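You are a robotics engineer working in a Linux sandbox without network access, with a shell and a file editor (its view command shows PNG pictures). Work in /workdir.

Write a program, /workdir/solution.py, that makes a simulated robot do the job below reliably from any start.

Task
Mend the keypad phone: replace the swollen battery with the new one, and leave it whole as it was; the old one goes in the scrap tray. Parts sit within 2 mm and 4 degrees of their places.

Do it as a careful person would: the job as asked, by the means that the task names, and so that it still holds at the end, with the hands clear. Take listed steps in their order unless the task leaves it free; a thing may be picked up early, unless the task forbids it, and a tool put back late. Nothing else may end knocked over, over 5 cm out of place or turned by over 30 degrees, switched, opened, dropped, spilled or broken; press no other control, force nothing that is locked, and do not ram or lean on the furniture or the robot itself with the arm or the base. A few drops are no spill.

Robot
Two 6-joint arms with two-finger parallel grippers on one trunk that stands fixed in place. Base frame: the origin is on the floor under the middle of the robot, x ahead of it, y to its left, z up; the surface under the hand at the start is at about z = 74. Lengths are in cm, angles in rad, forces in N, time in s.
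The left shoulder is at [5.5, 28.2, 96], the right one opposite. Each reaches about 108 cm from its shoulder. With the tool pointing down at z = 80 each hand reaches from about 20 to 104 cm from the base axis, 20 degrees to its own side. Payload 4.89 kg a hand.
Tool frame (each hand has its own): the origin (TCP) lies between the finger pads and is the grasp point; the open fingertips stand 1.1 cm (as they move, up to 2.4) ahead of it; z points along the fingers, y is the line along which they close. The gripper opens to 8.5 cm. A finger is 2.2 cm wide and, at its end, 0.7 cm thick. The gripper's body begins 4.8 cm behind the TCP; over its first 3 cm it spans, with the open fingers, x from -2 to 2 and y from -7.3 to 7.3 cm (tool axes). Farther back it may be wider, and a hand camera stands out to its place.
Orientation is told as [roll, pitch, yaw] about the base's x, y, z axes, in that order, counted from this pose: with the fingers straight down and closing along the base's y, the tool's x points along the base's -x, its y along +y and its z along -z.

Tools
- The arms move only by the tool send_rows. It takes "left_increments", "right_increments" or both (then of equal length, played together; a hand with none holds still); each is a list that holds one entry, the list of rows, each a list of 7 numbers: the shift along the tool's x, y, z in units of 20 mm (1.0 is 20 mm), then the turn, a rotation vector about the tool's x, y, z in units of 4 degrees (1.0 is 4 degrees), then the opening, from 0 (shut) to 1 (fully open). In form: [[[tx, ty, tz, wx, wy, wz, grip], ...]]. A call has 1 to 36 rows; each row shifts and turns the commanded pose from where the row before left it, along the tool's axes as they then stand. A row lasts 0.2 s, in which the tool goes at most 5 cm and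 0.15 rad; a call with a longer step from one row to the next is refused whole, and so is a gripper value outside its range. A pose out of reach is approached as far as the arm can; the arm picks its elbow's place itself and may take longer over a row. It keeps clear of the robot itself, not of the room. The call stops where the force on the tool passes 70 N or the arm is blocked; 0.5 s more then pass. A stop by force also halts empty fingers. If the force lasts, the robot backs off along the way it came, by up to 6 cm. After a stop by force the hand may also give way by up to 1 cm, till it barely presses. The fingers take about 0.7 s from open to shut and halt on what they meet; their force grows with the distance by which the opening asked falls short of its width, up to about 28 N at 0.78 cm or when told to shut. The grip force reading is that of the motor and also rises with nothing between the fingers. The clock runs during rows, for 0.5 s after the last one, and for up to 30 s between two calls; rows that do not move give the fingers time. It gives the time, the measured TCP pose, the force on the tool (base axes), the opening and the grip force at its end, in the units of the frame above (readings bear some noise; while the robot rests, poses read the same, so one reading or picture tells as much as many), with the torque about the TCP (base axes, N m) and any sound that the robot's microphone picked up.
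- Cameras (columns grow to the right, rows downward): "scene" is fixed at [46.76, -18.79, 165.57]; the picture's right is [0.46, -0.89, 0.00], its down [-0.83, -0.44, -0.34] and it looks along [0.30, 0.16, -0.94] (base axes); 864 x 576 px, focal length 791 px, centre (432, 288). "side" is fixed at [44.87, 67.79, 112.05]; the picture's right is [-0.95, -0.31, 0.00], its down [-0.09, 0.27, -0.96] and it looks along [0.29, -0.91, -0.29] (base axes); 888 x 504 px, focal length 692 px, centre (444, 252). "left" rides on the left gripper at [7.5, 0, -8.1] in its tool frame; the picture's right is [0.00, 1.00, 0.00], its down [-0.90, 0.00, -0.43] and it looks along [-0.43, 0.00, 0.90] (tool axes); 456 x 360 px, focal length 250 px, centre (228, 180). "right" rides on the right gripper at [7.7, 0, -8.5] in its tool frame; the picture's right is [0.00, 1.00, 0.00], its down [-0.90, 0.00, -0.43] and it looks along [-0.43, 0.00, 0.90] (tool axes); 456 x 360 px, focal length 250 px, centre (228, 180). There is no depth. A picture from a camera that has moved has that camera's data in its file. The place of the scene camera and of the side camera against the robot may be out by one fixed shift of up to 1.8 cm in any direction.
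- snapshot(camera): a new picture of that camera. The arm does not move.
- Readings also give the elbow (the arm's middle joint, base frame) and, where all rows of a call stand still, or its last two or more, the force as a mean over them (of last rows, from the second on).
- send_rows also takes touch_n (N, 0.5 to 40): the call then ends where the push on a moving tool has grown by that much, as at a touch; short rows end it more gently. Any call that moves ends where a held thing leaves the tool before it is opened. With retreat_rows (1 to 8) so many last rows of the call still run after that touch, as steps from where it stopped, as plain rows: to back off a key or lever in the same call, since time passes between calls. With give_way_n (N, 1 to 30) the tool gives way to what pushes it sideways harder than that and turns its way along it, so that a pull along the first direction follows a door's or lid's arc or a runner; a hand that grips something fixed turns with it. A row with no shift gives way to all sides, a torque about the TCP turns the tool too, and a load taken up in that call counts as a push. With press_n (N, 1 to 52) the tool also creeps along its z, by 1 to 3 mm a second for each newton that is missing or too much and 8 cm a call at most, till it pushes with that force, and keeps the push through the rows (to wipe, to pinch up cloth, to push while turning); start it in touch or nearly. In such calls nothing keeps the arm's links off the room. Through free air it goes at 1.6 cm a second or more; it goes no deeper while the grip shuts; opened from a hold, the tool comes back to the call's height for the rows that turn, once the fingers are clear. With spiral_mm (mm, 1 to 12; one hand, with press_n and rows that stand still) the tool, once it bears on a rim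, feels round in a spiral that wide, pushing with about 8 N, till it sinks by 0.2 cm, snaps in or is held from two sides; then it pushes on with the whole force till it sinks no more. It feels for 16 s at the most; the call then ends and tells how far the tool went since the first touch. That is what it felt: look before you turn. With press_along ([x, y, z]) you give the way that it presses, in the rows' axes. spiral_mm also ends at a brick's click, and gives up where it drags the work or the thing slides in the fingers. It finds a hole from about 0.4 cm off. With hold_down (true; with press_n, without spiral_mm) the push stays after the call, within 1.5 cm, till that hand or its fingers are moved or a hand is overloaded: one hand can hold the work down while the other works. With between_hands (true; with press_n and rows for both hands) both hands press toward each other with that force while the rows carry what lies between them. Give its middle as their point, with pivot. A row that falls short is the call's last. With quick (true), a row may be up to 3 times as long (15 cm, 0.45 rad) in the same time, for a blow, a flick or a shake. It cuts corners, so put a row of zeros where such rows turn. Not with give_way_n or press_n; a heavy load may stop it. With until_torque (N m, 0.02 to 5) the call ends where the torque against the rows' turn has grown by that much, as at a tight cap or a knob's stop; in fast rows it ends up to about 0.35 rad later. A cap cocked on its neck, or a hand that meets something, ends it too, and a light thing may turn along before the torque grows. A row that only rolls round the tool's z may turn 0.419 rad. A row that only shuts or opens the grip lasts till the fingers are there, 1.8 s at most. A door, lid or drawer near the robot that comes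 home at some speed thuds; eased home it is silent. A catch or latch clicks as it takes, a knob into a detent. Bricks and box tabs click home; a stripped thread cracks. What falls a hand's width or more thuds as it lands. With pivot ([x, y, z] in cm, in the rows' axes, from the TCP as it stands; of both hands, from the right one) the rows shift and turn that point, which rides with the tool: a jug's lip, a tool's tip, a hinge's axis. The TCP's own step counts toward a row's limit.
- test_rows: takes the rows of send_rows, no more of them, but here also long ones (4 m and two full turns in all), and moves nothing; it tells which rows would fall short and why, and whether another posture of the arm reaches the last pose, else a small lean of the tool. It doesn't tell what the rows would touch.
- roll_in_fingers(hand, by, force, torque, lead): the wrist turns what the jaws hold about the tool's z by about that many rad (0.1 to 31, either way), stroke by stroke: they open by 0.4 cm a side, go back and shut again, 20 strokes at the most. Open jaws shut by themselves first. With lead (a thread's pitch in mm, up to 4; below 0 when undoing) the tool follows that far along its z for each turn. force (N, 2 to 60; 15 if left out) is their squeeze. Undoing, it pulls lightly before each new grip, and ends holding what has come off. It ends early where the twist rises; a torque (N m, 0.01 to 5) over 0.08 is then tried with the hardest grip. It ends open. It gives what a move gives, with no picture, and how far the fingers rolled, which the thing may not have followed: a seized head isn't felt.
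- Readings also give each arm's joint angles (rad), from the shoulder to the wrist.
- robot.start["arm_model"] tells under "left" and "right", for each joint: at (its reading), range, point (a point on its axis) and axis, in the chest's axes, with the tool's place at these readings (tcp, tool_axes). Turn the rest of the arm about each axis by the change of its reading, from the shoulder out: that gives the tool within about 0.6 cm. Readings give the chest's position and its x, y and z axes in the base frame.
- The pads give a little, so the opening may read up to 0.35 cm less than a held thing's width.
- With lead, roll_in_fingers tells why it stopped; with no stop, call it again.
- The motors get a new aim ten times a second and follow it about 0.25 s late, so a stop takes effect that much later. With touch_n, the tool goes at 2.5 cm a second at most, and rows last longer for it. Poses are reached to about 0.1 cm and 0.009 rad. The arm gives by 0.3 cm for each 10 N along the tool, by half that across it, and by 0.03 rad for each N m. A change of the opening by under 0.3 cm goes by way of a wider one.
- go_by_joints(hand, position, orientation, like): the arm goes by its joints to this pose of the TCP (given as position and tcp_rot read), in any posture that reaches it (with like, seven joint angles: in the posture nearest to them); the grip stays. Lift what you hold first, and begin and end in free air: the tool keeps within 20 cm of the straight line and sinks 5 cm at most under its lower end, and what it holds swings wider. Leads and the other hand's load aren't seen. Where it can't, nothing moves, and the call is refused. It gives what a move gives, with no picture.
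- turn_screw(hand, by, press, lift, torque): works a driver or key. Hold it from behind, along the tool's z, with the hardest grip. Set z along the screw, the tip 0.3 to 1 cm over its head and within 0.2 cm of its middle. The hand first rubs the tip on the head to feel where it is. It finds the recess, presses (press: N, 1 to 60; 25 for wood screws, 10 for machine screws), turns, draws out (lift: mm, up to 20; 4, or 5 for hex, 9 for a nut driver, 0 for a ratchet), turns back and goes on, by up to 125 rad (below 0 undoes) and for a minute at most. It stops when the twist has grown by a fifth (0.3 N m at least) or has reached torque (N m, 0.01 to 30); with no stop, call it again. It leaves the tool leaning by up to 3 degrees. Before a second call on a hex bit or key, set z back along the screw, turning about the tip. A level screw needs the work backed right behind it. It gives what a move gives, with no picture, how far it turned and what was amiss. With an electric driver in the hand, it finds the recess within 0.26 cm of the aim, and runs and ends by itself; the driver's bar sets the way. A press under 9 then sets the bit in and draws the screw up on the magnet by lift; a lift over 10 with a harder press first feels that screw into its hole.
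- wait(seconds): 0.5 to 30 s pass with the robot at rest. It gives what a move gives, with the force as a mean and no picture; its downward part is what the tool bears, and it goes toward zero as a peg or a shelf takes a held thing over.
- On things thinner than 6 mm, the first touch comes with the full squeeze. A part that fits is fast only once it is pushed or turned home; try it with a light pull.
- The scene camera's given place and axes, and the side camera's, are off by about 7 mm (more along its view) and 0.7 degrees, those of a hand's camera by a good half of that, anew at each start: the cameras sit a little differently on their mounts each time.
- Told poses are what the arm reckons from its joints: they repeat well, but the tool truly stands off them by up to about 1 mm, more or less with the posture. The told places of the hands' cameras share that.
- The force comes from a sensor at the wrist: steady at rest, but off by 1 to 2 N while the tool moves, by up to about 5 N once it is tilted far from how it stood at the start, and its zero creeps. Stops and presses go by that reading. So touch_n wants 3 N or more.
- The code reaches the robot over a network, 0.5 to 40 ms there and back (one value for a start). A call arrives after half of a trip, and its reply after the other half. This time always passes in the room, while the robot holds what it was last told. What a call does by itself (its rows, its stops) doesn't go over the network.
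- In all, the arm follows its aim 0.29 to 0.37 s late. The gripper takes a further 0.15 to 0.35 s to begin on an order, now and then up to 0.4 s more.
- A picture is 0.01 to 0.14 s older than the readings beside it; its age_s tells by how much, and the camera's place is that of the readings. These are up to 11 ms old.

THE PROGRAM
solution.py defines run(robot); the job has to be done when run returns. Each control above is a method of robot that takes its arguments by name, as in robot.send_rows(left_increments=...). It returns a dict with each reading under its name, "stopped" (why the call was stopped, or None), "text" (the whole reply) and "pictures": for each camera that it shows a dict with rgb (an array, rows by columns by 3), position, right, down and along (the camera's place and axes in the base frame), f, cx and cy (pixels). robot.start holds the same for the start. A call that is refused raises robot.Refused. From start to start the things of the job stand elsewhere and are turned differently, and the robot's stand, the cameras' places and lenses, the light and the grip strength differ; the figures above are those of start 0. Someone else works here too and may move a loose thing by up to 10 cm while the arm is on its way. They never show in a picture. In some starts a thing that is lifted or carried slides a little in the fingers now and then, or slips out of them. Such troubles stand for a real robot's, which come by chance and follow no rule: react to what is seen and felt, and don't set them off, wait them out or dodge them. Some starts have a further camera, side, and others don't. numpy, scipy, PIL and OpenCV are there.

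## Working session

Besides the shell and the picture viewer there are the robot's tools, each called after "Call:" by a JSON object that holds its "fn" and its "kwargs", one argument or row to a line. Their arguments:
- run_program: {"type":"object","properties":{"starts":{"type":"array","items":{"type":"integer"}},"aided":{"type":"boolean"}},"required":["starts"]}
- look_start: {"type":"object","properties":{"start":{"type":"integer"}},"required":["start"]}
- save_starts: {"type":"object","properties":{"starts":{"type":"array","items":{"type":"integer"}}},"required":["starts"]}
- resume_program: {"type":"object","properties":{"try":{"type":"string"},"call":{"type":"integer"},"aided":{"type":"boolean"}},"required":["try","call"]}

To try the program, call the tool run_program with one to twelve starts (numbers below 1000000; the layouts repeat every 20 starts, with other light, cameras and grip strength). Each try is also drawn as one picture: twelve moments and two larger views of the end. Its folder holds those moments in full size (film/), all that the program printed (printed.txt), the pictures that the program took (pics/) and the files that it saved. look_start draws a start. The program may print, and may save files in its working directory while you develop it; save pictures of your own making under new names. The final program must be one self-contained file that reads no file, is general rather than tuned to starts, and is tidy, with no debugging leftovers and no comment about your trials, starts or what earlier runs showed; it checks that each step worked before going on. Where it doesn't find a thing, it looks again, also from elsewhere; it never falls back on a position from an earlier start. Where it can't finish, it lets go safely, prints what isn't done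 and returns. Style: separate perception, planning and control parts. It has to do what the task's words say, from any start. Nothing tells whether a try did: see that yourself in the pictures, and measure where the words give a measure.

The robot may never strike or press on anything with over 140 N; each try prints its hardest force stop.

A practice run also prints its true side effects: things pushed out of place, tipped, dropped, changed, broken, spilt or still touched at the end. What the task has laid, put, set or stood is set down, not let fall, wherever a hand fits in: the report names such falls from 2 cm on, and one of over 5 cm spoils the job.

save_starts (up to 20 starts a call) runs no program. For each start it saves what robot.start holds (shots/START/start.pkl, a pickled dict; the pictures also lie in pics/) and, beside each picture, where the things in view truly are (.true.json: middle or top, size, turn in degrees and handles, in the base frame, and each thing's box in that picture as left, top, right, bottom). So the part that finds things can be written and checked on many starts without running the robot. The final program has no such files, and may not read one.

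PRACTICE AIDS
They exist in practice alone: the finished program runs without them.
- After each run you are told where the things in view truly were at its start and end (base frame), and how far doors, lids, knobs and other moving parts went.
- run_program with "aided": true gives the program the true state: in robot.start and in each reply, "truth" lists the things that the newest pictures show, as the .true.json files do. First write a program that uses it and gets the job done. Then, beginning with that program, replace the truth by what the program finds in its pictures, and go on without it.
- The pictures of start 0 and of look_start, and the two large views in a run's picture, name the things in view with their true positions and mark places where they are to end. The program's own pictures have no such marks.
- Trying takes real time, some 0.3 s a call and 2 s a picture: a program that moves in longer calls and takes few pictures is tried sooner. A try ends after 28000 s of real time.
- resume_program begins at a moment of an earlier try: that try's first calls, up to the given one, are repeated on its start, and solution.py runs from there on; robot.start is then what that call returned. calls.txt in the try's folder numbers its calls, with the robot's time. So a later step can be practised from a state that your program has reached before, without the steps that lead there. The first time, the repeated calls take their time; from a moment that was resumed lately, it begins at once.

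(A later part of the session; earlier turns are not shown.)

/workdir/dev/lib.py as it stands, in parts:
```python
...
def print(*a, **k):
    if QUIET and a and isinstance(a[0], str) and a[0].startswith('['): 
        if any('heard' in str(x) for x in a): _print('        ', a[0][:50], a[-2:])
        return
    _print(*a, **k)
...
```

```bash
cd /workdir; for i in 19 20 21 22; do echo "#### ex$i"; cat dev/ex$i.py; done
```

```text
#### ex19
def on_cover(a, k=-2.2):
    s, ys, ts, t = pose(a.r, 'battery seal')
    R = hand_R(a, ys, 0.3)
    a.go([s[0], s[1], 80], R, grip=5.5/8.5); a.go([s[0], s[1], t['foot_top_z'][0]+0.15+tip(3.8)], step=2); a.set_grip(0); a.dz(2)
    s, ys, ts, t = pose(a.r, 'battery seal'); c, yc, _, _ = pose(a.r, 'yellow back cover')
    u = np.array([math.cos(yc), math.sin(yc), 0]); q = c+u*k
    d = (yc+math.pi/2-ys+math.pi/2+0.5)%math.pi-math.pi/2-0.5
    a.go([q[0], q[1], a.cp[2]], rz(d)@a.cR); s, ys, ts, t = pose(a.r, 'battery seal')
    a.go(a.cp+[q[0]-s[0], q[1]-s[1], 75.08-t['foot_top_z'][0]]); a.set_grip(1); a.dz(3)
def run(robot):
    global QUIET; QUIET = True
    a = Arm(robot, 'right'); up = np.array([0,0,1.])
    a.set_grip(1)
    on_cover(a); print(rel(a))
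    for rep in range(5):
      for w, lift in ((6.1, 1.0), (6.05, 1.3), (6.15, 1.3), (6.0, 1.0), (5.95, 1.3)):
        s, ys, ts, t = pose(a.r, 'battery seal'); c, yc, _, _ = pose(a.r, 'yellow back cover')
        u = np.array([math.cos(yc), math.sin(yc), 0]); R = hand_R(a, yc)
        k = (s-c)@u
        if k > -1.9 or k < -2.6 or s[2] < 75:
            on_cover(a); s, ys, ts, t = pose(a.r, 'battery seal'); k = (s-c)@u
        q = c+u*k; D = 2.15-k
        a.go([q[0], q[1], 80], R, grip=7.5/8.5)
        a.go([q[0], q[1], 74.15+tip(6.1)], R, step=2)
        a.set_grip(w/8.5); L = (a.width, a.gf); p = a.cp.copy()
        path(a, [p+up*lift, p+up*lift+u*D/2, p+up*lift+u*D, p+u*D], w/8.5)
        L2 = (a.width, a.gf)
        a.set_grip(7.5/8.5); a.dz(4)
        if 'swollen battery' not in things(a.r): a.r = a.snap()[1]
        print(w, lift, L, L2, rel(a))
        if 'swollen battery' not in things(a.r): continue
        s, ys, ts, t = pose(a.r, 'battery seal'); b, yb, tb, _ = pose(a.r, 'swollen battery')
        if np.linalg.norm((s-b)[:2]) < 0.5 and ts < 3: continue
        if ts > 12 or tb > 3 or s[2] < 75.3 or s[2] > 76.2: print('BAD'); return
        if ts > 2 or (s-b)@u < 3.9:
            print('   partly: pushing on')
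            q = c+u*((s-c)@u)
            a.go([q[0], q[1], 74.15+tip(6.1)], step=2); a.set_grip(6.1/8.5); a.go(a.cp+u*(2.2-(s-c)@u), step=2); a.set_grip(7.5/8.5); a.dz(4)
            print('   ', rel(a)); s, ys, ts, t = pose(a.r, 'battery seal'); b, yb, tb, _ = pose(a.r, 'swollen battery')
            if ts > 2 or (s-b)@u < 3.9: print('BAD'); return
        a.go([b[0], b[1], 80], grip=6.6/8.5); a.go([b[0], b[1], 75.12+tip(5.5)], step=2); a.set_grip(0); a.dz(2); wb = a.width
        a.go([57, 2, a.cp[2]]); a.dz(-2.95); a.set_grip(6.6/8.5); a.dz(4)
        R = hand_R(a, ys, -0.3)
        a.go([s[0], s[1], 80], R, grip=5.5/8.5); a.go([s[0], s[1], 75.1+2.4], step=2); a.set_grip(0); a.dz(1.5)
        s, ys, ts, t = pose(a.r, 'battery seal'); b, yb, tb, _ = pose(a.r, 'swollen battery')
        m = f'    bat {wb} side grip {a.width} tilt {ts} below {below(a)}'
        d = (yb-ys+math.pi/2)%math.pi-math.pi/2
        a.go(a.cp+[b[0]-s[0], b[1]-s[1], 0], rz(d)@a.cR)
        s, ys, ts, t = pose(a.r, 'battery seal')
        a.go(a.cp+[b[0]-s[0], b[1]-s[1], 74.67-t['foot_top_z'][0]], step=1)
        a.set_grip(1); a.dz(2)
        print(m, '| seated', rel(a))
        s, ys, ts, t = pose(a.r, 'battery seal')
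        if ts > 2 or s[2] > 74.6: print('BAD seat'); return
#### ex20
ALL = ('seal','batter','cover','phone')
def P(a, n): return pose(a.r, n)
def run(robot):
    a = Arm(robot, 'right'); up = np.array([0,0,1.])
    l = Arm(robot, 'left'); l.go([55, 35, 100], DOWN)
    R = rz(math.radians(85))@DOWN
    a.go([75, 8.5, 84], R, grip=1); a.r = a.snap('c3')[1]; print(brief(a.r, ALL))
    n, yn, _, _ = P(a, 'new battery'); R = rz(yn+math.pi)@DOWN
    a.go([n[0], n[1], 80], R, grip=5/8.5); a.go([n[0], n[1], 75.3+0.25+tip(3.5)], step=2); a.set_grip(0); a.dz(2); a.snap('c4')
    a.go([70, -9, 82]); a.r = a.snap('c5')[1]
    ph, yp, _, _ = P(a, 'keypad phone'); u = np.array([math.cos(yp), math.sin(yp), 0]); v = np.array([-u[1], u[0], 0]); bay = ph+1.4*u
    R = rz(yp+math.pi)@DOWN
    a.go([bay[0], bay[1], 79], R); print(brief(a.r, ALL), bay)
    for off in (0.5*u, 0.3*u, 0.3*v, 0.2*u, 0.2*v, 0.1*u, 0.1*v, 0*u):
        q = bay+off
        a.go([q[0], q[1], 78.2]); r = a.dz(-1.0, step=0.1, touch_n=4, tag=f'off {off}'); print('     ', brief(a.r, ALL), things(a.r)['new battery']['foot_top_z'])
        a.dz(0.8, tag='up'); print('     ', brief(a.r, ALL))
#### ex21
ALL = ('seal','new','cover','phone')
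def P(a, n): return pose(a.r, n)
def z(a): return {n[-7:]: (t['centre'], t['foot_top_z'], t['yaw'], t['tilt']) for n, t in things(a.r).items() if any(k in n for k in ALL)}
def run(robot):
    a = Arm(robot, 'right'); up = np.array([0,0,1.]); a.grip = 0
    a.set_grip(4.6/8.5); a.dz(6, grip=1); a.r = a.snap('d0')[1]; print(z(a))
    ph, yp, _, _ = P(a, 'keypad phone'); u = np.array([math.cos(yp), math.sin(yp), 0]); v = np.array([-u[1], u[0], 0]); bay = ph+1.4*u
    Rp = rz(yp+math.pi)@DOWN
    s = np.array([55.4, -13.9, 75.5]); R = rz(math.radians(-17))@DOWN
    a.go([s[0], s[1], 83], R); a.r = a.snap('d1')[1]
    s, ys, _, _ = P(a, 'battery seal'); R = hand_R(a, ys, -0.3)
    a.go([s[0], s[1], 80], R, grip=5.5/8.5); a.go([s[0], s[1], 75.1+2.4], step=2); a.set_grip(0); a.dz(2.5)
    a.go([bay[0], bay[1], 80], Rp); a.r = a.snap('d2')[1]; print(z(a))
    a.go([bay[0], bay[1], 78.7]); a.dz(-1, step=0.1, touch_n=3); a.dz(0.05); print(z(a))
    a.set_grip(1); print(z(a)); a.dz(5); a.r = a.snap('d3')[1]; print(z(a))
    # one finger on the seal
    q = bay+v*3.0
    a.go([q[0], q[1], 76.6+tip(5.3)], grip=5.3/8.5)
    for f in (3, 6, 10):
        a.dz(-1.2, step=0.1, touch_n=f); print('tip', a.p[2]-tip(a.width), z(a)); a.dz(0.6)
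    a.dz(5); a.r = a.snap('d4')[1]
#### ex22
ALL = ('seal','new','cover','phone')
def P(a, n): return pose(a.r, n)
def z(a): return {n[-7:]: (t['centre'], t['foot_top_z'], t['yaw'], t['tilt']) for n, t in things(a.r).items() if any(k in n for k in ('cover','phone'))}
def run(robot):
    a = Arm(robot, 'right'); up = np.array([0,0,1.])
    ph, yp, _, _ = P(a, 'keypad phone'); u = np.array([math.cos(yp), math.sin(yp), 0]); v = np.array([-u[1], u[0], 0]); bay = ph+1.4*u
    Rp = rz(yp+math.pi)@DOWN
    a.go([56.1, -12, 83], Rp, grip=1); a.r = a.snap('f0')[1]
    c, yc, _, _ = P(a, 'yellow back cover'); R = rz(yc+math.pi)@DOWN
    a.go([c[0], c[1], 80], R, grip=7/8.5); a.go([c[0], c[1], 74.3+tip(5.4)], step=2); a.set_grip(0); a.dz(3)
    a.go([bay[0], bay[1], 79.3], Rp); a.r = a.snap('f1')[1]; print(z(a))
    for off in (0.5*u, 0.35*u, 0.4*v, 0.25*v, 0.25*u, 0.15*v, 0.15*u, -0.15*u, 0*u):
        q = bay+off
        a.go([q[0], q[1], 78.7]); r = a.dz(-1.8, step=0.15, touch_n=3, tag=f'off {off@u:.2f} {off@v:.2f}'); print('     ', z(a))
        if heard(r): break
        if not off.any(): break
        a.dz(1.4); print('     ', z(a))
    for f in (5, 10, 15):
        r = a.dz(-0.8, step=0.1, touch_n=f); print('     ', z(a))
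    a.set_grip(7/8.5); a.dz(6, grip=1); a.r = a.snap('f2')[1]; print(z(a))
```

```bash
cd /workdir; cat shots/0/pics/000_scene.true.json; cat shots/0/pics/000_scene.json; cat dev/mont.py; ls runs/033_start0 runs/033_start0/pics; cat runs/033_start0/printed.txt | head -50
```

```text
{"time_s": 0.0, "things": [{"name": "keypad phone", "centre": [70.4, -7.8, 75.0], "size": [12.4, 5.4, 2.1], "yaw": -107.0, "tilt": 0, "foot_top_z": [74.0, 76.1], "box": [398, 291, 499, 394]}, {"name": "new battery", "centre": [75.0, 8.5, 75.6], "size": [5.6, 3.6, 0.6], "yaw": -95.0, "tilt": 0, "foot_top_z": [75.3, 75.9], "box": [322, 224, 376, 271]}, {"name": "yellow back cover", "centre": [70.0, -9.2, 75.5], "size": [9.6, 5.4, 1.0], "yaw": -107.0, "tilt": 0, "foot_top_z": [75.0, 76.1], "box": [414, 306, 501, 393]}, {"name": "scrap", "top": [77.5, -27.0, 74.4], "size": [10.4, 12.4], "yaw": -90.0}, {"name": "winding rod", "centre": [80.6, 26.9, 79.2], "size": [0.2, 0.2, 9.4], "yaw": -90.0, "tilt": 1, "foot_top_z": [74.5, 83.9], "box": [232, 112, 245, 145]}, {"name": "chuck body", "centre": [67.5, 27.0, 75.4], "size": [1.3, 1.3, 1.9], "yaw": -90.0, "tilt": 0, "foot_top_z": [74.5, 76.4], "box": [183, 225, 196, 239]}, {"name": "ball bearing", "centre": [61.2, 27.0, 75.5], "size": [1.3, 1.3, 0.5], "yaw": -90.0, "tilt": 0, "foot_top_z": [75.3, 75.8], "box": [152, 267, 165, 279]}, {"name": "tool housing", "centre": [80.5, 20.0, 79.0], "size": [3.2, 2.6, 9.0], "yaw": -90.0, "tilt": 0, "foot_top_z": [74.5, 83.5], "box": [266, 127, 309, 189]}, {"name": "collet", "centre": [67.5, 20.0, 75.1], "size": [0.6, 0.6, 1.3], "yaw": -90.0, "tilt": 0, "foot_top_z": [74.5, 75.8], "box": [233, 253, 240, 260]}, {"name": "knurled chuck nut", "centre": [74.0, 23.5, 75.3], "size": [1.6, 1.6, 1.6], "yaw": -90.0, "tilt":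 0, "foot_top_z": [74.5, 76.1], "box": [234, 194, 249, 211]}, {"name": "nose piece", "centre": [61.2, 20.0, 75.6], "size": [3.2, 2.6, 1.1], "yaw": -90.0, "tilt": 0, "foot_top_z": [75.0, 76.1], "box": [190, 284, 223, 313]}, {"name": "grey parts board", "centre": [71.0, 23.5, 75.4], "size": [14.0, 26.0, 2.9], "yaw": -90.0, "tilt": 0, "foot_top_z": [74.0, 76.9], "box": [125, 124, 330, 337]}, {"name": "battery board", "centre": [75.0, 8.5, 74.6], "size": [10.0, 9.0, 1.3], "yaw": -95.0, "tilt": 0, "foot_top_z": [74.0, 75.3], "box": [298, 206, 401, 300]}, {"name": "scrap tray", "centre": [77.5, -27.0, 75.2], "size": [11.0, 13.0, 2.4], "yaw": -90.0, "tilt": 0, "foot_top_z": [74.0, 76.4], "box": [558, 297, 688, 436]}, {"name": "gearbox", "centre": [80.5, 50.0, 76.6], "size": [1.9, 1.5, 4.3], "yaw": -90.0, "tilt": 0, "foot_top_z": [74.5, 78.8]}, {"name": "leaflet", "centre": [98.4, 38.5, 87.3], "size": [42.0, 19.3, 26.5], "yaw": -90.0, "tilt": 0, "foot_top_z": [74.0, 100.5], "box": [113, 0, 415, 136]}]}{"position": [46.76, -18.79, 165.57], "right": [0.4649, -0.8854, 0.0], "down": [-0.8325, -0.4371, -0.3404], "along": [0.3014, 0.1582, -0.9403], "f": 791.3, "cx": 432.0, "cy": 288.0, "age_s": 0.095}import sys, cv2, numpy as np
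# usage: mont.py out scale cols files...
out, sc, cols = sys.argv[1], float(sys.argv[2]), int(sys.argv[3])
ims=[cv2.imread(f) for f in sys.argv[4:]]
ims=[cv2.resize(i,None,fx=sc,fy=sc,interpolation=cv2.INTER_CUBIC if sc>1 else cv2.INTER_AREA) for i in ims]
h=max(i.shape[0] for i in ims); w=max(i.shape[1] for i in ims)
rows=(len(ims)+cols-1)//cols
M=np.zeros((rows*h,cols*w,3),np.uint8)
for k,i in enumerate(ims):
    M[k//cols*h:k//cols*h+i.shape[0],k%cols*w:k%cols*w+i.shape[1]]=i
    cv2.putText(M,'/'.join(sys.argv[4+k].split('/')[-2:]),(k%cols*w+3,k//cols*h+14),0,0.45,(0,0,255),1)
cv2.imwrite(out,M)
runs/033_start0:
calls.txt
f0.pkl
f0.png
f1.pkl
f1.png
f2.pkl
f2.png
film
film.png
pics
printed.txt
solution.py

runs/033_start0/pics:
218_right.json
218_right.png
220_right.json
220_right.png
226_right.json
226_right.png
262_right.json
262_right.png
[227.7] r  p=[ 56.12 -12.1   82.92] F=[-0.1 -0.4 -0.1] w=8.53 gf=0.0 
[229.2] r  p=[ 56.07 -12.01  80.  ] F=[ 0.  -0.3  0.1] w=7.06 gf=0.0 
[230.4] r  p=[ 56.15 -12.02  76.31] F=[-0.1 -0.4  0.2] w=7.06 gf=0.0 
[232.2] r  grip 0.00 p=[ 56.14 -12.02  76.32] F=[-0.15 -0.35  0.39] w=5.4 gf=27.9 
[233.1] r  p=[ 56.07 -12.03  79.33] F=[ 0.  -0.4 -0.5] w=5.4 gf=27.7 
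[234.5] r  p=[69.8  -9.12 79.27] F=[-0.8  0.2 -0.1] w=5.4 gf=27.5 
{'d phone': ([70.2, -7.8, 75.0], [74.0, 76.1], -107.0, 0), 'k cover': ([69.8, -9.2, 77.5], [76.9, 78.0], -107.0, 0)}
[235.3] r  p=[69.66 -9.56 78.74] F=[-0.2  0.   0.1] w=5.4 gf=28.1 
[238.1] r off 0.50 0.00 p=[69.67 -9.52 77.46] F=[ 0.3 -0.3 -0.2] w=5.4 gf=27.8 stopped in row 11  
      {'d phone': ([70.2, -7.8, 75.0], [74.0, 76.1], -107.0, 0), 'k cover': ([69.7, -9.6, 75.7], [75.1, 76.2], -107.0, 0)}
[238.9] r  p=[69.62 -9.58 78.83] F=[ 0.2 -0.5 -0.2] w=5.4 gf=27.8 
      {'d phone': ([70.2, -7.8, 75.0], [74.0, 76.1], -107.0, 0), 'k cover': ([69.6, -9.6, 77.0], [76.5, 77.6], -107.0, 0)}
[239.8] r  p=[69.7  -9.51 78.73] F=[ 0.1 -0.3 -0.2] w=5.4 gf=27.4 
[242.6] r off 0.35 0.00 p=[69.76 -9.5  77.32] F=[-0.3 -0.5  1. ] w=5.4 gf=27.3 stopped in row 12  
      {'d phone': ([70.2, -7.8, 75.0], [74.0, 76.1], -107.0, 0), 'k cover': ([69.7, -9.6, 75.5], [75.0, 76.1], -107.0, 0)}
[243.4] r  p=[69.72 -9.53 78.65] F=[-0.1 -0.5 -0.6] w=5.4 gf=27.4 
      {'d phone': ([70.2, -7.8, 75.0], [74.0, 76.1], -107.0, 0), 'k cover': ([69.7, -9.6, 76.9], [76.3, 77.4], -107.0, 0)}
[244.2] r  p=[70.17 -9.23 78.75] F=[-0.2 -1.   0. ] w=5.4 gf=28.1 
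[247.0] r off 0.00 0.40 p=[70.16 -9.24 77.51] F=[-0.2  0.  -0.1] w=5.4 gf=27.7 stopped in row 11  
      {'d phone': ([70.2, -7.8, 75.0], [74.0, 76.1], -107.0, 0), 'k cover': ([70.2, -9.3, 75.7], [75.2, 76.3], -107.0, 0)}
[247.8] r  p=[70.16 -9.25 78.93] F=[-0.2 -0.4 -0.4] w=5.4 gf=27.6 
      {'d phone': ([70.2, -7.8, 75.0], [74.0, 76.1], -107.0, 0), 'k cover': ([70.2, -9.3, 77.2], [76.6, 77.7], -107.0, 0)}
[248.6] r  p=[70.04 -9.22 78.73] F=[ 0.2 -0.3 -0.3] w=5.4 gf=27.4 
[251.0] r off 0.00 0.25 p=[70.03 -9.18 77.61] F=[ 0.  -0.6  0.6] w=5.4 gf=28.0 stopped in row 9  
      {'d phone': ([70.2, -7.8, 75.0], [74.0, 76.1], -107.0, 0), 'k cover': ([70.0, -9.3, 75.8], [75.3, 76.3], -107.0, 0)}
[251.8] r  p=[70.03 -9.18 79.01] F=[-0.1 -0.2 -0.1] w=5.4 gf=27.0 
      {'d phone': ([70.2, -7.8, 75.0], [74.0, 76.1], -107.0, 0), 'k cover': ([70.0, -9.3, 77.2], [76.7, 77.7], -107.0, 0)}
[252.7] r  p=[69.74 -9.33 78.7 ] F=[ 0.1 -0.7  0.2] w=5.4 gf=27.1 
[255.1] r off 0.25 0.00 p=[69.75 -9.32 77.61] F=[ 0.2 -0.4  1. ] w=5.4 gf=28.0 stopped in row 10  
      {'d phone': ([70.2, -7.8, 75.0], [74.0, 76.1], -107.0, 0), 'k cover': ([69.8, -9.4, 75.8], [75.3, 76.4], -107.0, 0)}
[256.0] r  p=[69.66 -9.39 79.  ] F=[-0.1 -0.5 -0.8] w=5.4 gf=27.8 
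      {'d phone': ([70.2, -7.8, 75.0], [74.0, 76.1], -107.0, 0), 'k cover': ([69.7, -9.4, 77.2], [76.7, 77.8], -107.0, 0)}
[256.8] r  p=[69.96 -9.23 78.72] F=[-0.2 -0.5 -0.5] w=5.4 gf=27.4 
[259.4] r off -0.00 0.15 p=[69.95 -9.22 77.44] F=[ 0.3 -0.5 -0.6] w=5.4 gf=27.9 stopped in row 11  
      {'d phone': ([70.3, -7.9, 75.0], [74.0, 76.1], -106.0, 0), 'k cover': ([70.0, -9.3, 75.6], [75.1, 76.2], -107.0, 0)}
[260.2] r  p=[69.97 -9.23 78.93] F=[ 0.1 -0.5 -0.2] w=5.4 gf=27.5 
      {'d phone': ([70.3, -7.9, 75.0], [74.0, 76.1], -106.0, 0), 'k cover': ([70.0, -9.3, 77.1], [76.6, 77.6], -107.0, 0)}
[261.1] r  p=[69.73 -9.23 78.67] F=[ 0.  -0.8 -0.5] w=5.4 gf=27.8 
[263.5] r off 0.15 -0.00 p=[69.75 -9.21 77.57] F=[ 0.9  0.  -0.2] w=5.4 gf=27.7 stopped in row 10  
      {'d phone': ([70.2, -7.9, 75.0], [74.0, 76.1], -106.0, 0), 'k cover': ([69.8, -9.3, 75.8], [75.2, 76.3], -107.0, 0)}
[264.3] r  p=[69.75 -9.22 79.01] F=[-0.2 -0.2 -0.8] w=5.4 gf=27.7 
      {'d phone': ([70.2, -7.9, 75.0], [74.0, 76.1], -106.0, 0), 'k cover': ([69.7, -9.3, 77.2], [76.7, 77.8], -107.0, 0)}
[265.2] r  p=[69.86 -9.02 78.71] F=[ 0.1 -0.5 -0.3] w=5.4 gf=27.4 
[266.7] r off -0.15 0.00 p=[69.87 -9.01 78.35] F=[-0.2 -0.7  0.8] w=5.4 gf=27.5 stopped in row 5  
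      {'d phone': ([70.2, -7.9, 75.0], [74.0, 76.1], -106.0, 0), 'k cover': ([69.9, -9.1, 76.6], [76.0, 77.1], -107.0, 0)}
[267.5] r  p=[69.84 -9.04 79.7 ] F=[ 0.  -0.3 -0.3] w=5.4 gf=27.9 
      {'d phone': ([70.2, -7.9, 75.0], [74.0, 76.1], -106.0, 0), 'k cover': ([69.9, -9.1, 77.9], [77.4, 78.4], -107.0, 0)}
[268.4] r  p=[69.81 -9.17 78.73] F=[-0.4 -0.2  0.2] w=5.4 gf=28.3 
[271.1] r off 0.00 0.00 p=[69.83 -9.16 77.37] F=[ 0.   0.  -1.8] w=5.4 gf=27.5 heard: snap | stopped in row 11  
      {'d phone': ([70.2, -7.9, 75.1], [74.0, 76.2], -106.0, 0), 'k cover': ([69.8, -9.2, 75.6], [75.0, 76.1], -107.0, 0)}
```

View /workdir/shots/0/pics/000_scene.png

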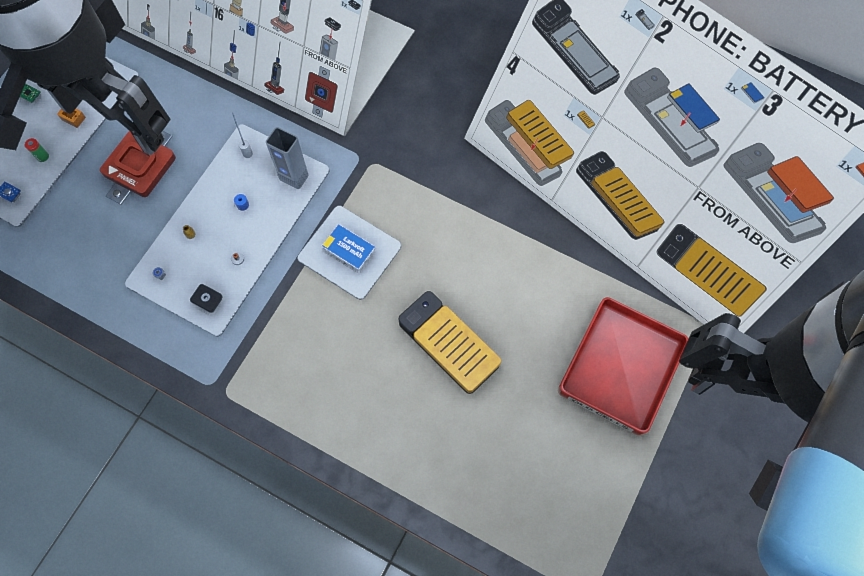

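```bash
cd /workdir; ls runs/0{02,05,08,11,30,31,32,33}_start0/*.png; python3 dev/mont.py view/close1.png 1.3 3 runs/002_start0/top0.png runs/002_start0/top1.png runs/005_start0/seal0.png runs/008_start0/bat0.png runs/030_start0/c0.png runs/030_start0/c1.png; python3 dev/mont.py view/close2.png 1.3 3 runs/031_start0/c3.png runs/031_start0/c4.png runs/031_start0/c5.png runs/032_start0/d0.png runs/032_start0/d1.png runs/032_start0/d2.png;  python3 dev/mont.py view/close3.png 1.3 3 runs/032_start0/d3.png runs/032_start0/d4.png runs/033_start0/f0.png runs/033_start0/f1.png runs/033_start0/f2.png runs/030_start0/c2.png
```

```text
runs/002_start0/end1.png
runs/002_start0/film.png
runs/002_start0/leaf0.png
runs/002_start0/leaf1.png
runs/002_start0/side1.png
runs/002_start0/top0.png
runs/002_start0/top1.png
runs/005_start0/film.png
runs/005_start0/g2s.png
runs/005_start0/seal0.png
runs/005_start0/seal1.png
runs/005_start0/seal2.png
runs/005_start0/seal3.png
runs/008_start0/bat0.png
runs/008_start0/bat1.png
runs/008_start0/bat2.png
runs/008_start0/film.png
runs/008_start0/g2s.png
runs/008_start0/held.png
runs/011_start0/e0.png
runs/011_start0/e1.png
runs/011_start0/e2.png
runs/011_start0/e3.png
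runs/011_start0/e4.png
runs/011_start0/e5.png
runs/011_start0/e6.png
runs/011_start0/e7.png
runs/011_start0/e8.png
runs/011_start0/e9.png
runs/011_start0/film.png
runs/011_start0/old0.png
runs/011_start0/old1.png
runs/030_start0/c0.png
runs/030_start0/c1.png
runs/030_start0/c2.png
runs/030_start0/c3.png
runs/030_start0/c4.png
runs/030_start0/c5.png
runs/030_start0/film.png
runs/031_start0/c3.png
runs/031_start0/c4.png
runs/031_start0/c5.png
runs/031_start0/film.png
runs/032_start0/d0.png
runs/032_start0/d1.png
runs/032_start0/d2.png
runs/032_start0/d3.png
runs/032_start0/d4.png
runs/032_start0/film.png
runs/033_start0/f0.png
runs/033_start0/f1.png
runs/033_start0/f2.png
runs/033_start0/film.png
```

View /workdir/view/close1.png

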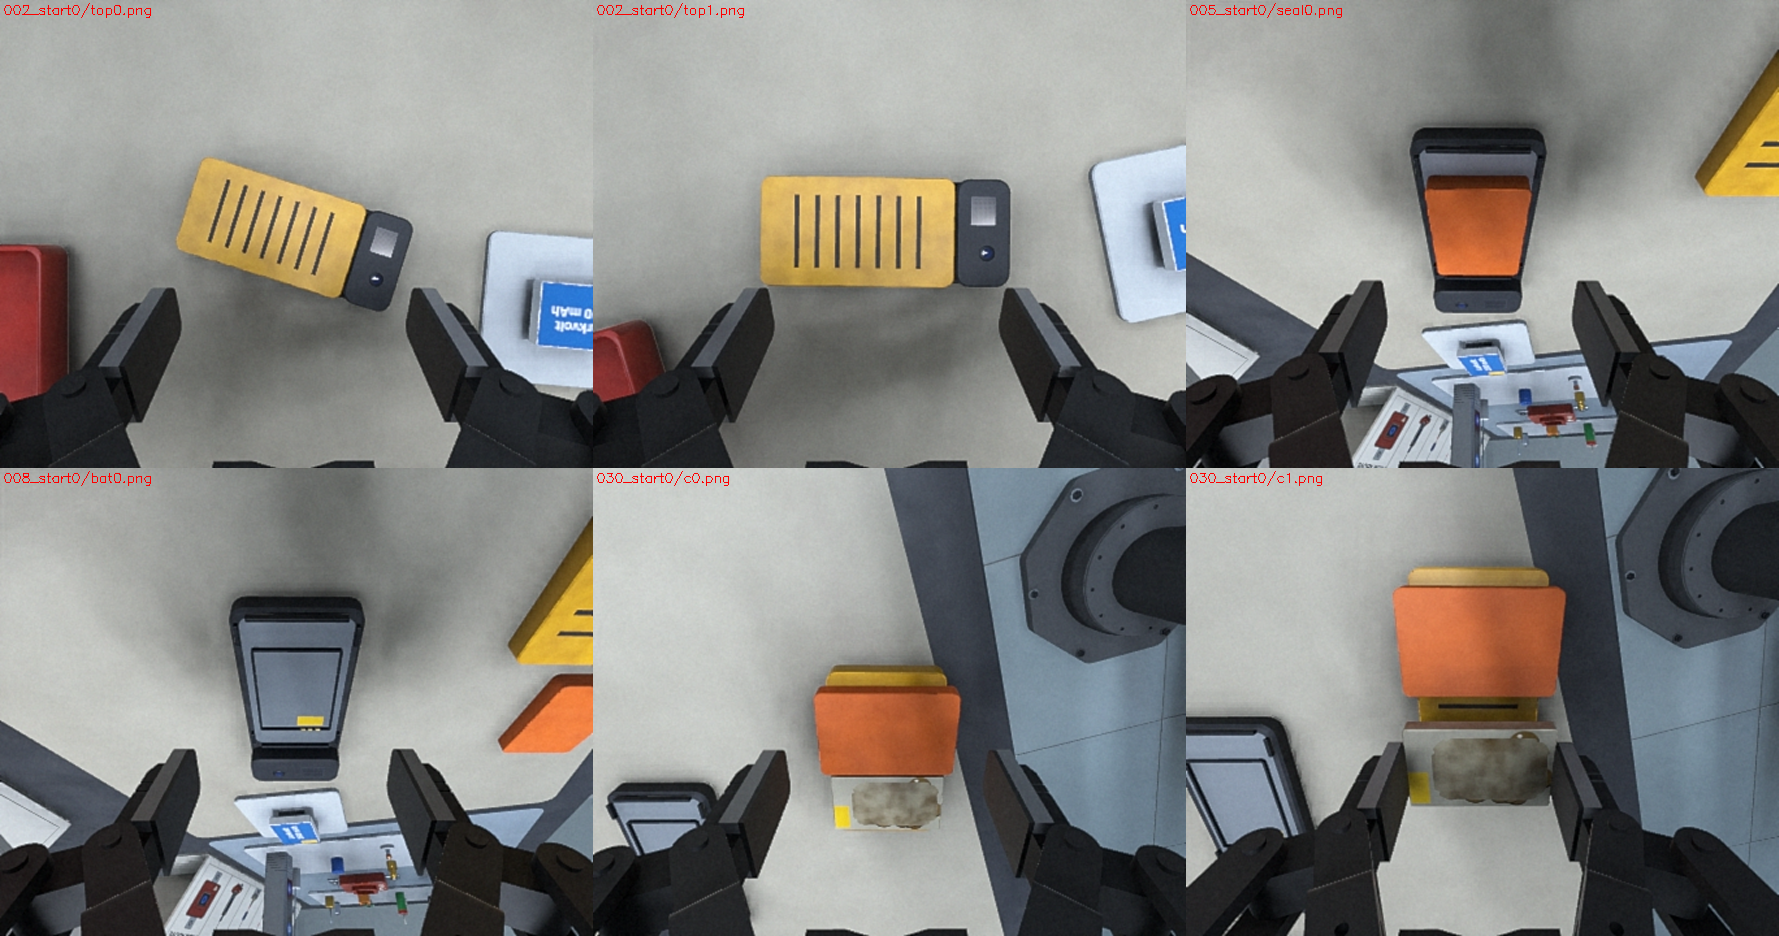

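View /workdir/view/close2.png

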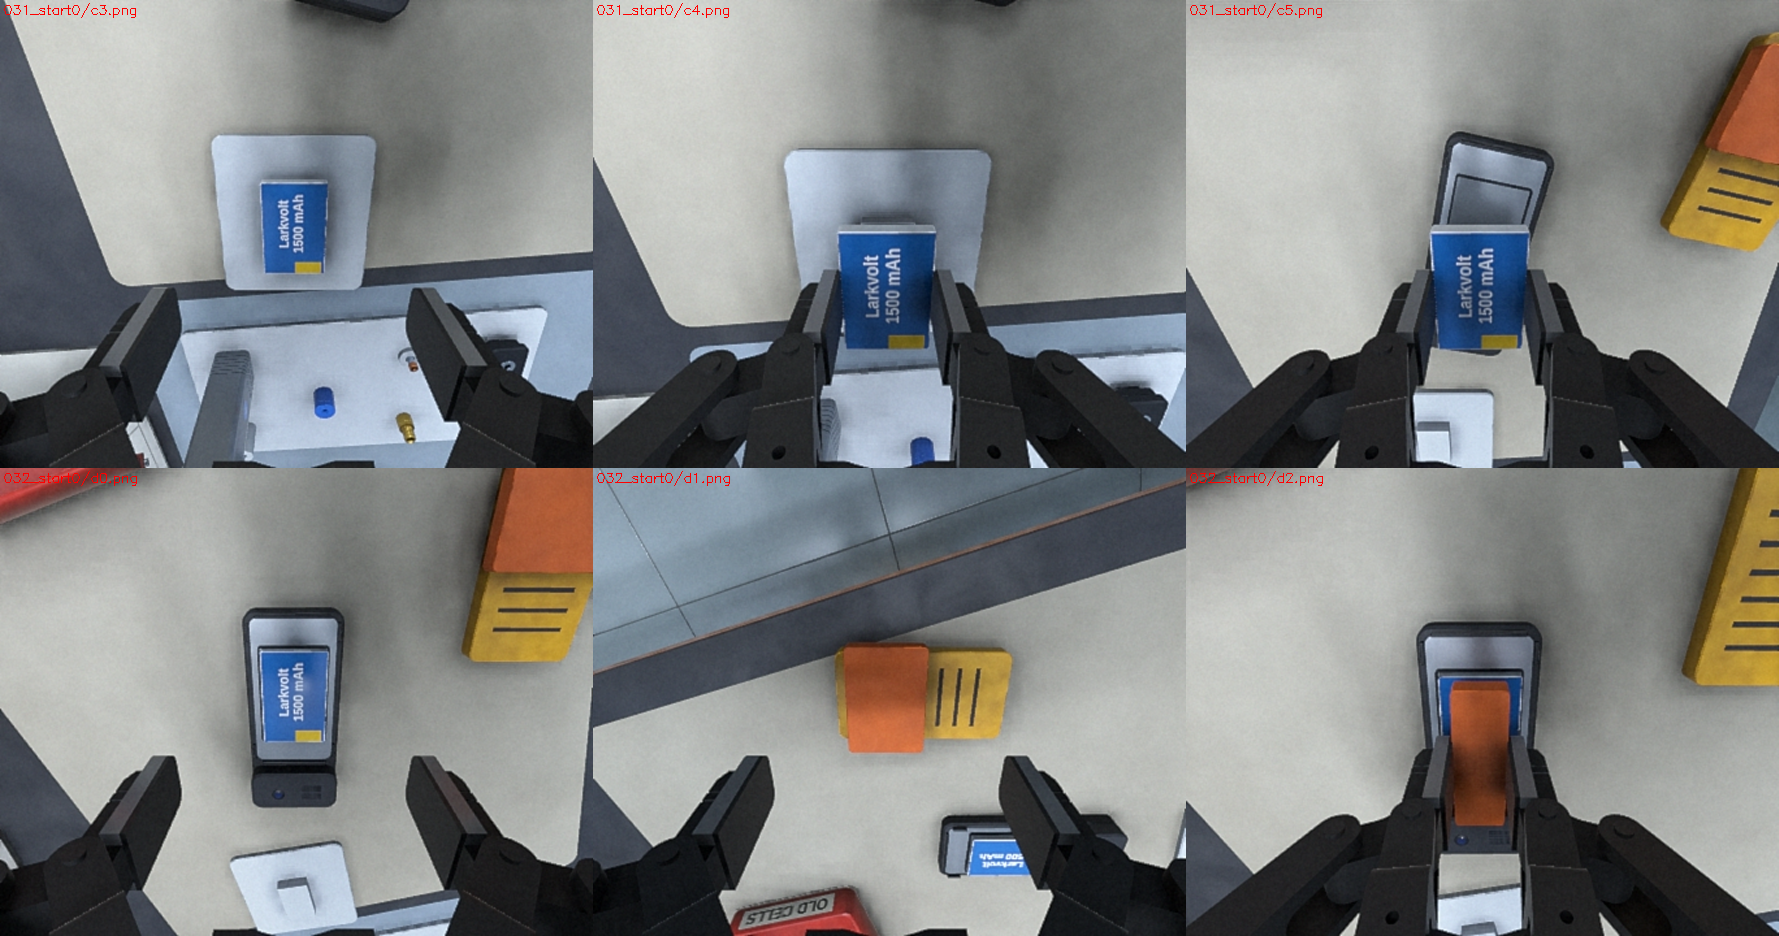

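View /workdir/view/close3.png

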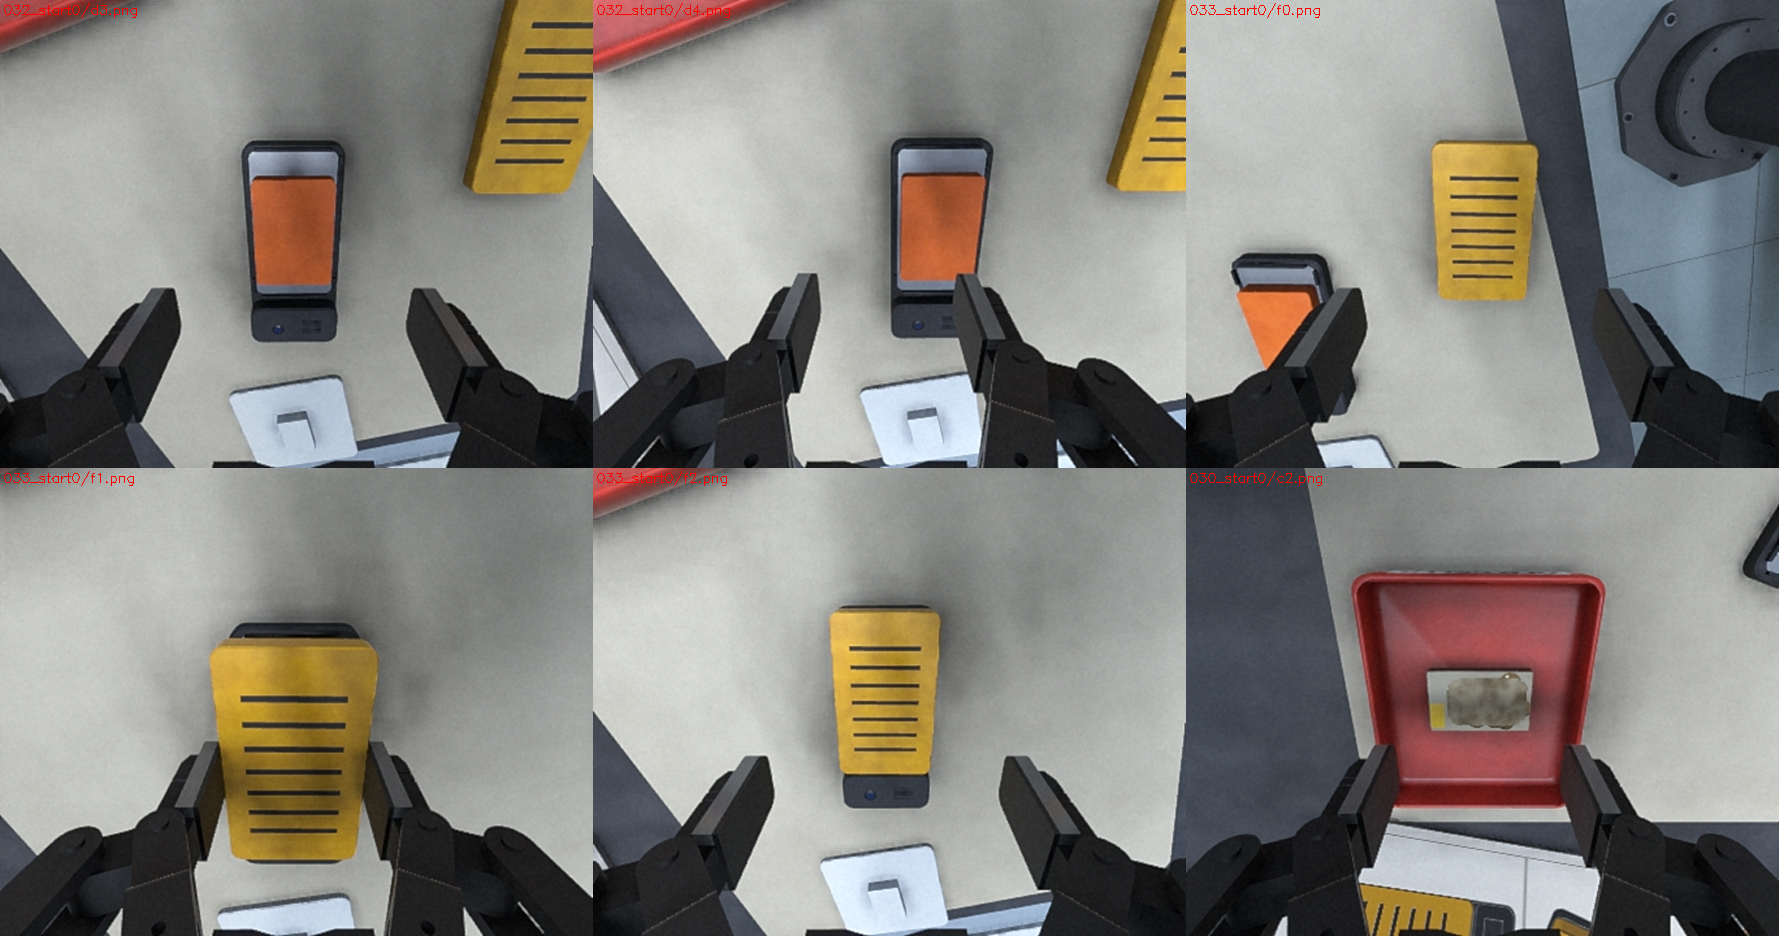

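```bash
cd /workdir; python3 - <<'E'
import json,glob
for s in range(20):
    t=json.load(open(f'shots/{s}/pics/000_scene.true.json'))['things']
    d={x['name']:x for x in t}
    j=json.load(open(f'shots/{s}/pics/000_right.json'))
    o=[]
    for n in ('keypad phone','new battery','scrap tray','yellow back cover'):
        x=d.get(n); o.append(f"{n[-5:]} {x['centre'][:2]} {x['yaw']} {x['foot_top_z']}" if x else n+' -')
    print(s,*o, j['f'])
E
python3 - <<'E'
import pickle,glob
for f in sorted(glob.glob('/workdir/runs/0*/*.pkl')):
    try:
        pic,tr,p,R=pickle.load(open(f,'rb'))
    except Exception as e: print(f,e); continue
    if any(k in f for k in ('002_','005_','008_','030_','031_','032_','033_','old')): print(f,p,pic.keys() if '002' in f and 'top0' in f else '')
E
```

```text
0 phone [70.4, -7.8] -107.0 [74.0, 76.1] ttery [75.0, 8.5] -95.0 [75.3, 75.9]  tray [77.5, -27.0] -90.0 [74.0, 76.4] cover [70.0, -9.2] -107.0 [75.0, 76.1] 250.1
1 phone [64.8, -8.1] -67.0 [74.0, 76.1] ttery [63.9, 8.8] -108.0 [75.3, 75.9]  tray [72.5, -22.0] -90.0 [74.0, 76.4] cover [65.4, -9.4] -67.0 [75.0, 76.1] 250.1
2 phone [73.6, 3.0] -120.0 [74.0, 76.1] ttery [77.2, 19.8] -119.0 [75.3, 75.9]  tray [77.5, -12.0] -90.0 [74.0, 76.4] cover [72.9, 1.8] -120.0 [75.0, 76.1] 250.1
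3 phone [68.8, -3.9] -117.0 [74.0, 76.1] ttery [62.9, 10.6] -71.0 [75.3, 75.9]  tray [72.5, -22.0] -90.0 [74.0, 76.4] cover [68.1, -5.1] -117.0 [75.0, 76.1] 250.1
4 phone [79.9, -10.8] -79.0 [74.0, 76.1] ttery [74.3, 3.4] -104.0 [75.3, 75.9]  tray [77.5, -27.0] -90.0 [74.0, 76.4] cover [80.2, -12.2] -79.0 [75.0, 76.1] 250.1
5 phone [72.4, -5.6] -81.0 [74.0, 76.1] ttery [78.5, 9.7] -97.0 [75.3, 75.9]  tray [77.5, -22.0] -90.0 [74.0, 76.4] cover [72.6, -7.0] -81.0 [75.0, 76.1] 250.1
6 phone [63.0, -2.6] -145.0 [74.0, 76.1] ttery [50.6, 15.1] -127.0 [75.3, 75.9]  tray [62.5, -17.0] -90.0 [74.0, 76.4] cover [61.9, -3.4] -145.0 [75.0, 76.1] 250.1
7 phone [71.2, 5.6] -113.0 [74.0, 76.1] ttery [73.0, 20.4] -108.0 [75.3, 75.9]  tray [77.5, -12.0] -90.0 [74.0, 76.4] cover [70.7, 4.3] -113.0 [75.0, 76.1] 250.1
8 phone [70.9, 12.1] -62.0 [74.0, 76.1] ttery [65.3, 27.0] -71.0 [75.3, 75.9]  tray [72.5, -7.0] -90.0 [74.0, 76.4] cover [71.6, 10.9] -62.0 [75.0, 76.1] 250.1
9 phone [65.0, 14.1] -88.0 [74.0, 76.1] ttery [78.3, 23.5] -103.0 [75.3, 75.9]  tray [79.2, 4.1] 74.0 [74.0, 76.4] cover [65.1, 12.7] -88.0 [75.0, 76.1] 250.1
10 phone [62.4, -9.4] -110.0 [74.0, 76.1] ttery [56.5, 7.7] -101.0 [75.3, 75.9]  tray [62.5, -27.0] -90.0 [74.0, 76.4] cover [61.9, -10.7] -110.0 [75.0, 76.1] 250.1
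11 phone [59.4, 13.0] -78.0 [74.0, 76.1] ttery [72.8, 23.9] -78.0 [75.3, 75.9]  tray [67.5, -7.0] -90.0 [74.0, 76.4] cover [59.7, 11.6] -78.0 [75.0, 76.1] 250.1
12 phone [72.6, -8.6] -101.0 [74.0, 76.1] ttery [60.9, 11.1] -118.0 [75.3, 75.9]  tray [60.7, -8.2] -179.0 [74.0, 76.4] cover [72.3, -10.0] -101.0 [75.0, 76.1] 250.1
13 phone [76.0, -0.6] -98.0 [74.0, 76.1] ttery [65.1, 16.3] -117.0 [75.3, 75.9]  tray [77.5, -17.0] -90.0 [74.0, 76.4] cover [75.8, -1.9] -98.0 [75.0, 76.1] 250.1
14 phone [77.4, 2.9] -126.0 [74.0, 76.1] ttery [69.5, 20.7] -103.0 [75.3, 75.9]  tray [77.5, -12.0] -90.0 [74.0, 76.4] cover [76.5, 1.7] -126.0 [75.0, 76.1] 250.1
15 phone [58.2, -9.8] -159.0 [74.0, 76.1] ttery [63.6, 9.1] -122.0 [75.3, 75.9]  tray [62.5, -22.0] -90.0 [74.0, 76.4] cover [56.9, -10.3] -159.0 [75.0, 76.1] 250.1
16 phone [66.4, 3.3] -104.0 [74.0, 76.1] ttery [78.6, 12.5] -58.0 [75.3, 75.9]  tray [77.5, -22.0] -90.0 [74.0, 76.4] cover [66.0, 2.0] -104.0 [75.0, 76.1] 250.1
17 phone [47.5, 14.7] -91.0 [74.0, 76.1] ttery [61.1, 14.9] -119.0 [75.3, 75.9]  tray [62.5, -17.0] -90.0 [74.0, 76.4] cover [47.4, 13.3] -91.0 [75.0, 76.1] 250.1
18 phone [67.7, 1.6] -109.0 [74.0, 76.1] ttery [64.9, 16.6] -92.0 [75.3, 75.9]  tray [72.5, -17.0] -90.0 [74.0, 76.4] cover [67.2, 0.2] -109.0 [75.0, 76.1] 250.1
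19 phone [65.7, -10.3] -141.0 [74.0, 76.1] ttery [59.1, 5.2] -119.0 [75.3, 75.9]  tray [67.5, -27.0] -90.0 [74.0, 76.4] cover [64.6, -11.2] -141.0 [75.0, 76.1] 250.1
/workdir/runs/002_start0/end1.pkl [69.88 -9.41 81.75] 
/workdir/runs/002_start0/leaf0.pkl [ 83.52 -18.    99.76] 
/workdir/runs/002_start0/leaf1.pkl [ 93.82 -17.94  98.35] 
/workdir/runs/002_start0/side1.pkl [70.06 -7.67 80.97] 
/workdir/runs/002_start0/top0.pkl [73.54 -7.8  82.93] dict_keys(['position', 'right', 'down', 'along', 'f', 'cx', 'cy', 'age_s', 'rgb'])
/workdir/runs/002_start0/top1.pkl [73.53 -8.76 81.09] 
/workdir/runs/005_start0/g2s.pkl [69.98 -9.17 78.4 ] 
/workdir/runs/005_start0/seal0.pkl [ 69.55 -10.54  80.93] 
/workdir/runs/005_start0/seal1.pkl [70.49 -7.58 80.34] 
/workdir/runs/005_start0/seal2.pkl [70.2  -9.26 80.57] 
/workdir/runs/005_start0/seal3.pkl [69.99 -9.18 77.62] 
/workdir/runs/008_start0/bat0.pkl [ 69.51 -10.57  80.87] 
/workdir/runs/008_start0/bat1.pkl [70.6  -7.06 79.01] 
/workdir/runs/008_start0/bat2.pkl [70.66 -9.41 79.57] 
/workdir/runs/008_start0/g2s.pkl [70.   -9.16 78.12] 
/workdir/runs/008_start0/held.pkl [69.97 -9.2  82.14] 
/workdir/runs/011_start0/old0.pkl [56.66 -0.43 78.77] 
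/workdir/runs/011_start0/old1.pkl [56.11 -1.97 79.08] 
/workdir/runs/030_start0/c0.pkl [ 55.37 -14.    79.94] 
/workdir/runs/030_start0/c1.pkl [56.64 -9.92 79.64] 
/workdir/runs/030_start0/c2.pkl [ 77.52 -26.93  82.49] 
/workdir/runs/030_start0/c3.pkl [75.01  6.78 83.97] 
/workdir/runs/030_start0/c4.pkl [75.01  6.7  85.05] 
/workdir/runs/030_start0/c5.pkl [ 68.83 -10.34  87.55] 
/workdir/runs/031_start0/c3.pkl [75.    8.52 83.87] 
/workdir/runs/031_start0/c4.pkl [75.01  8.44 79.85] 
/workdir/runs/031_start0/c5.pkl [69.99 -8.92 82.09] 
/workdir/runs/032_start0/d0.pkl [69.78 -9.16 83.49] 
/workdir/runs/032_start0/d1.pkl [ 55.37 -13.81  83.1 ] 
/workdir/runs/032_start0/d2.pkl [69.77 -9.22 79.96] 
/workdir/runs/032_start0/d3.pkl [69.81 -9.19 83.26] 
/workdir/runs/032_start0/d4.pkl [ 72.65 -10.01  83.44] 
/workdir/runs/033_start0/f0.pkl [ 56.12 -12.1   82.92] 
/workdir/runs/033_start0/f1.pkl [69.8  -9.12 79.27] 
/workdir/runs/033_start0/f2.pkl [69.74 -9.1  83.29] 
```

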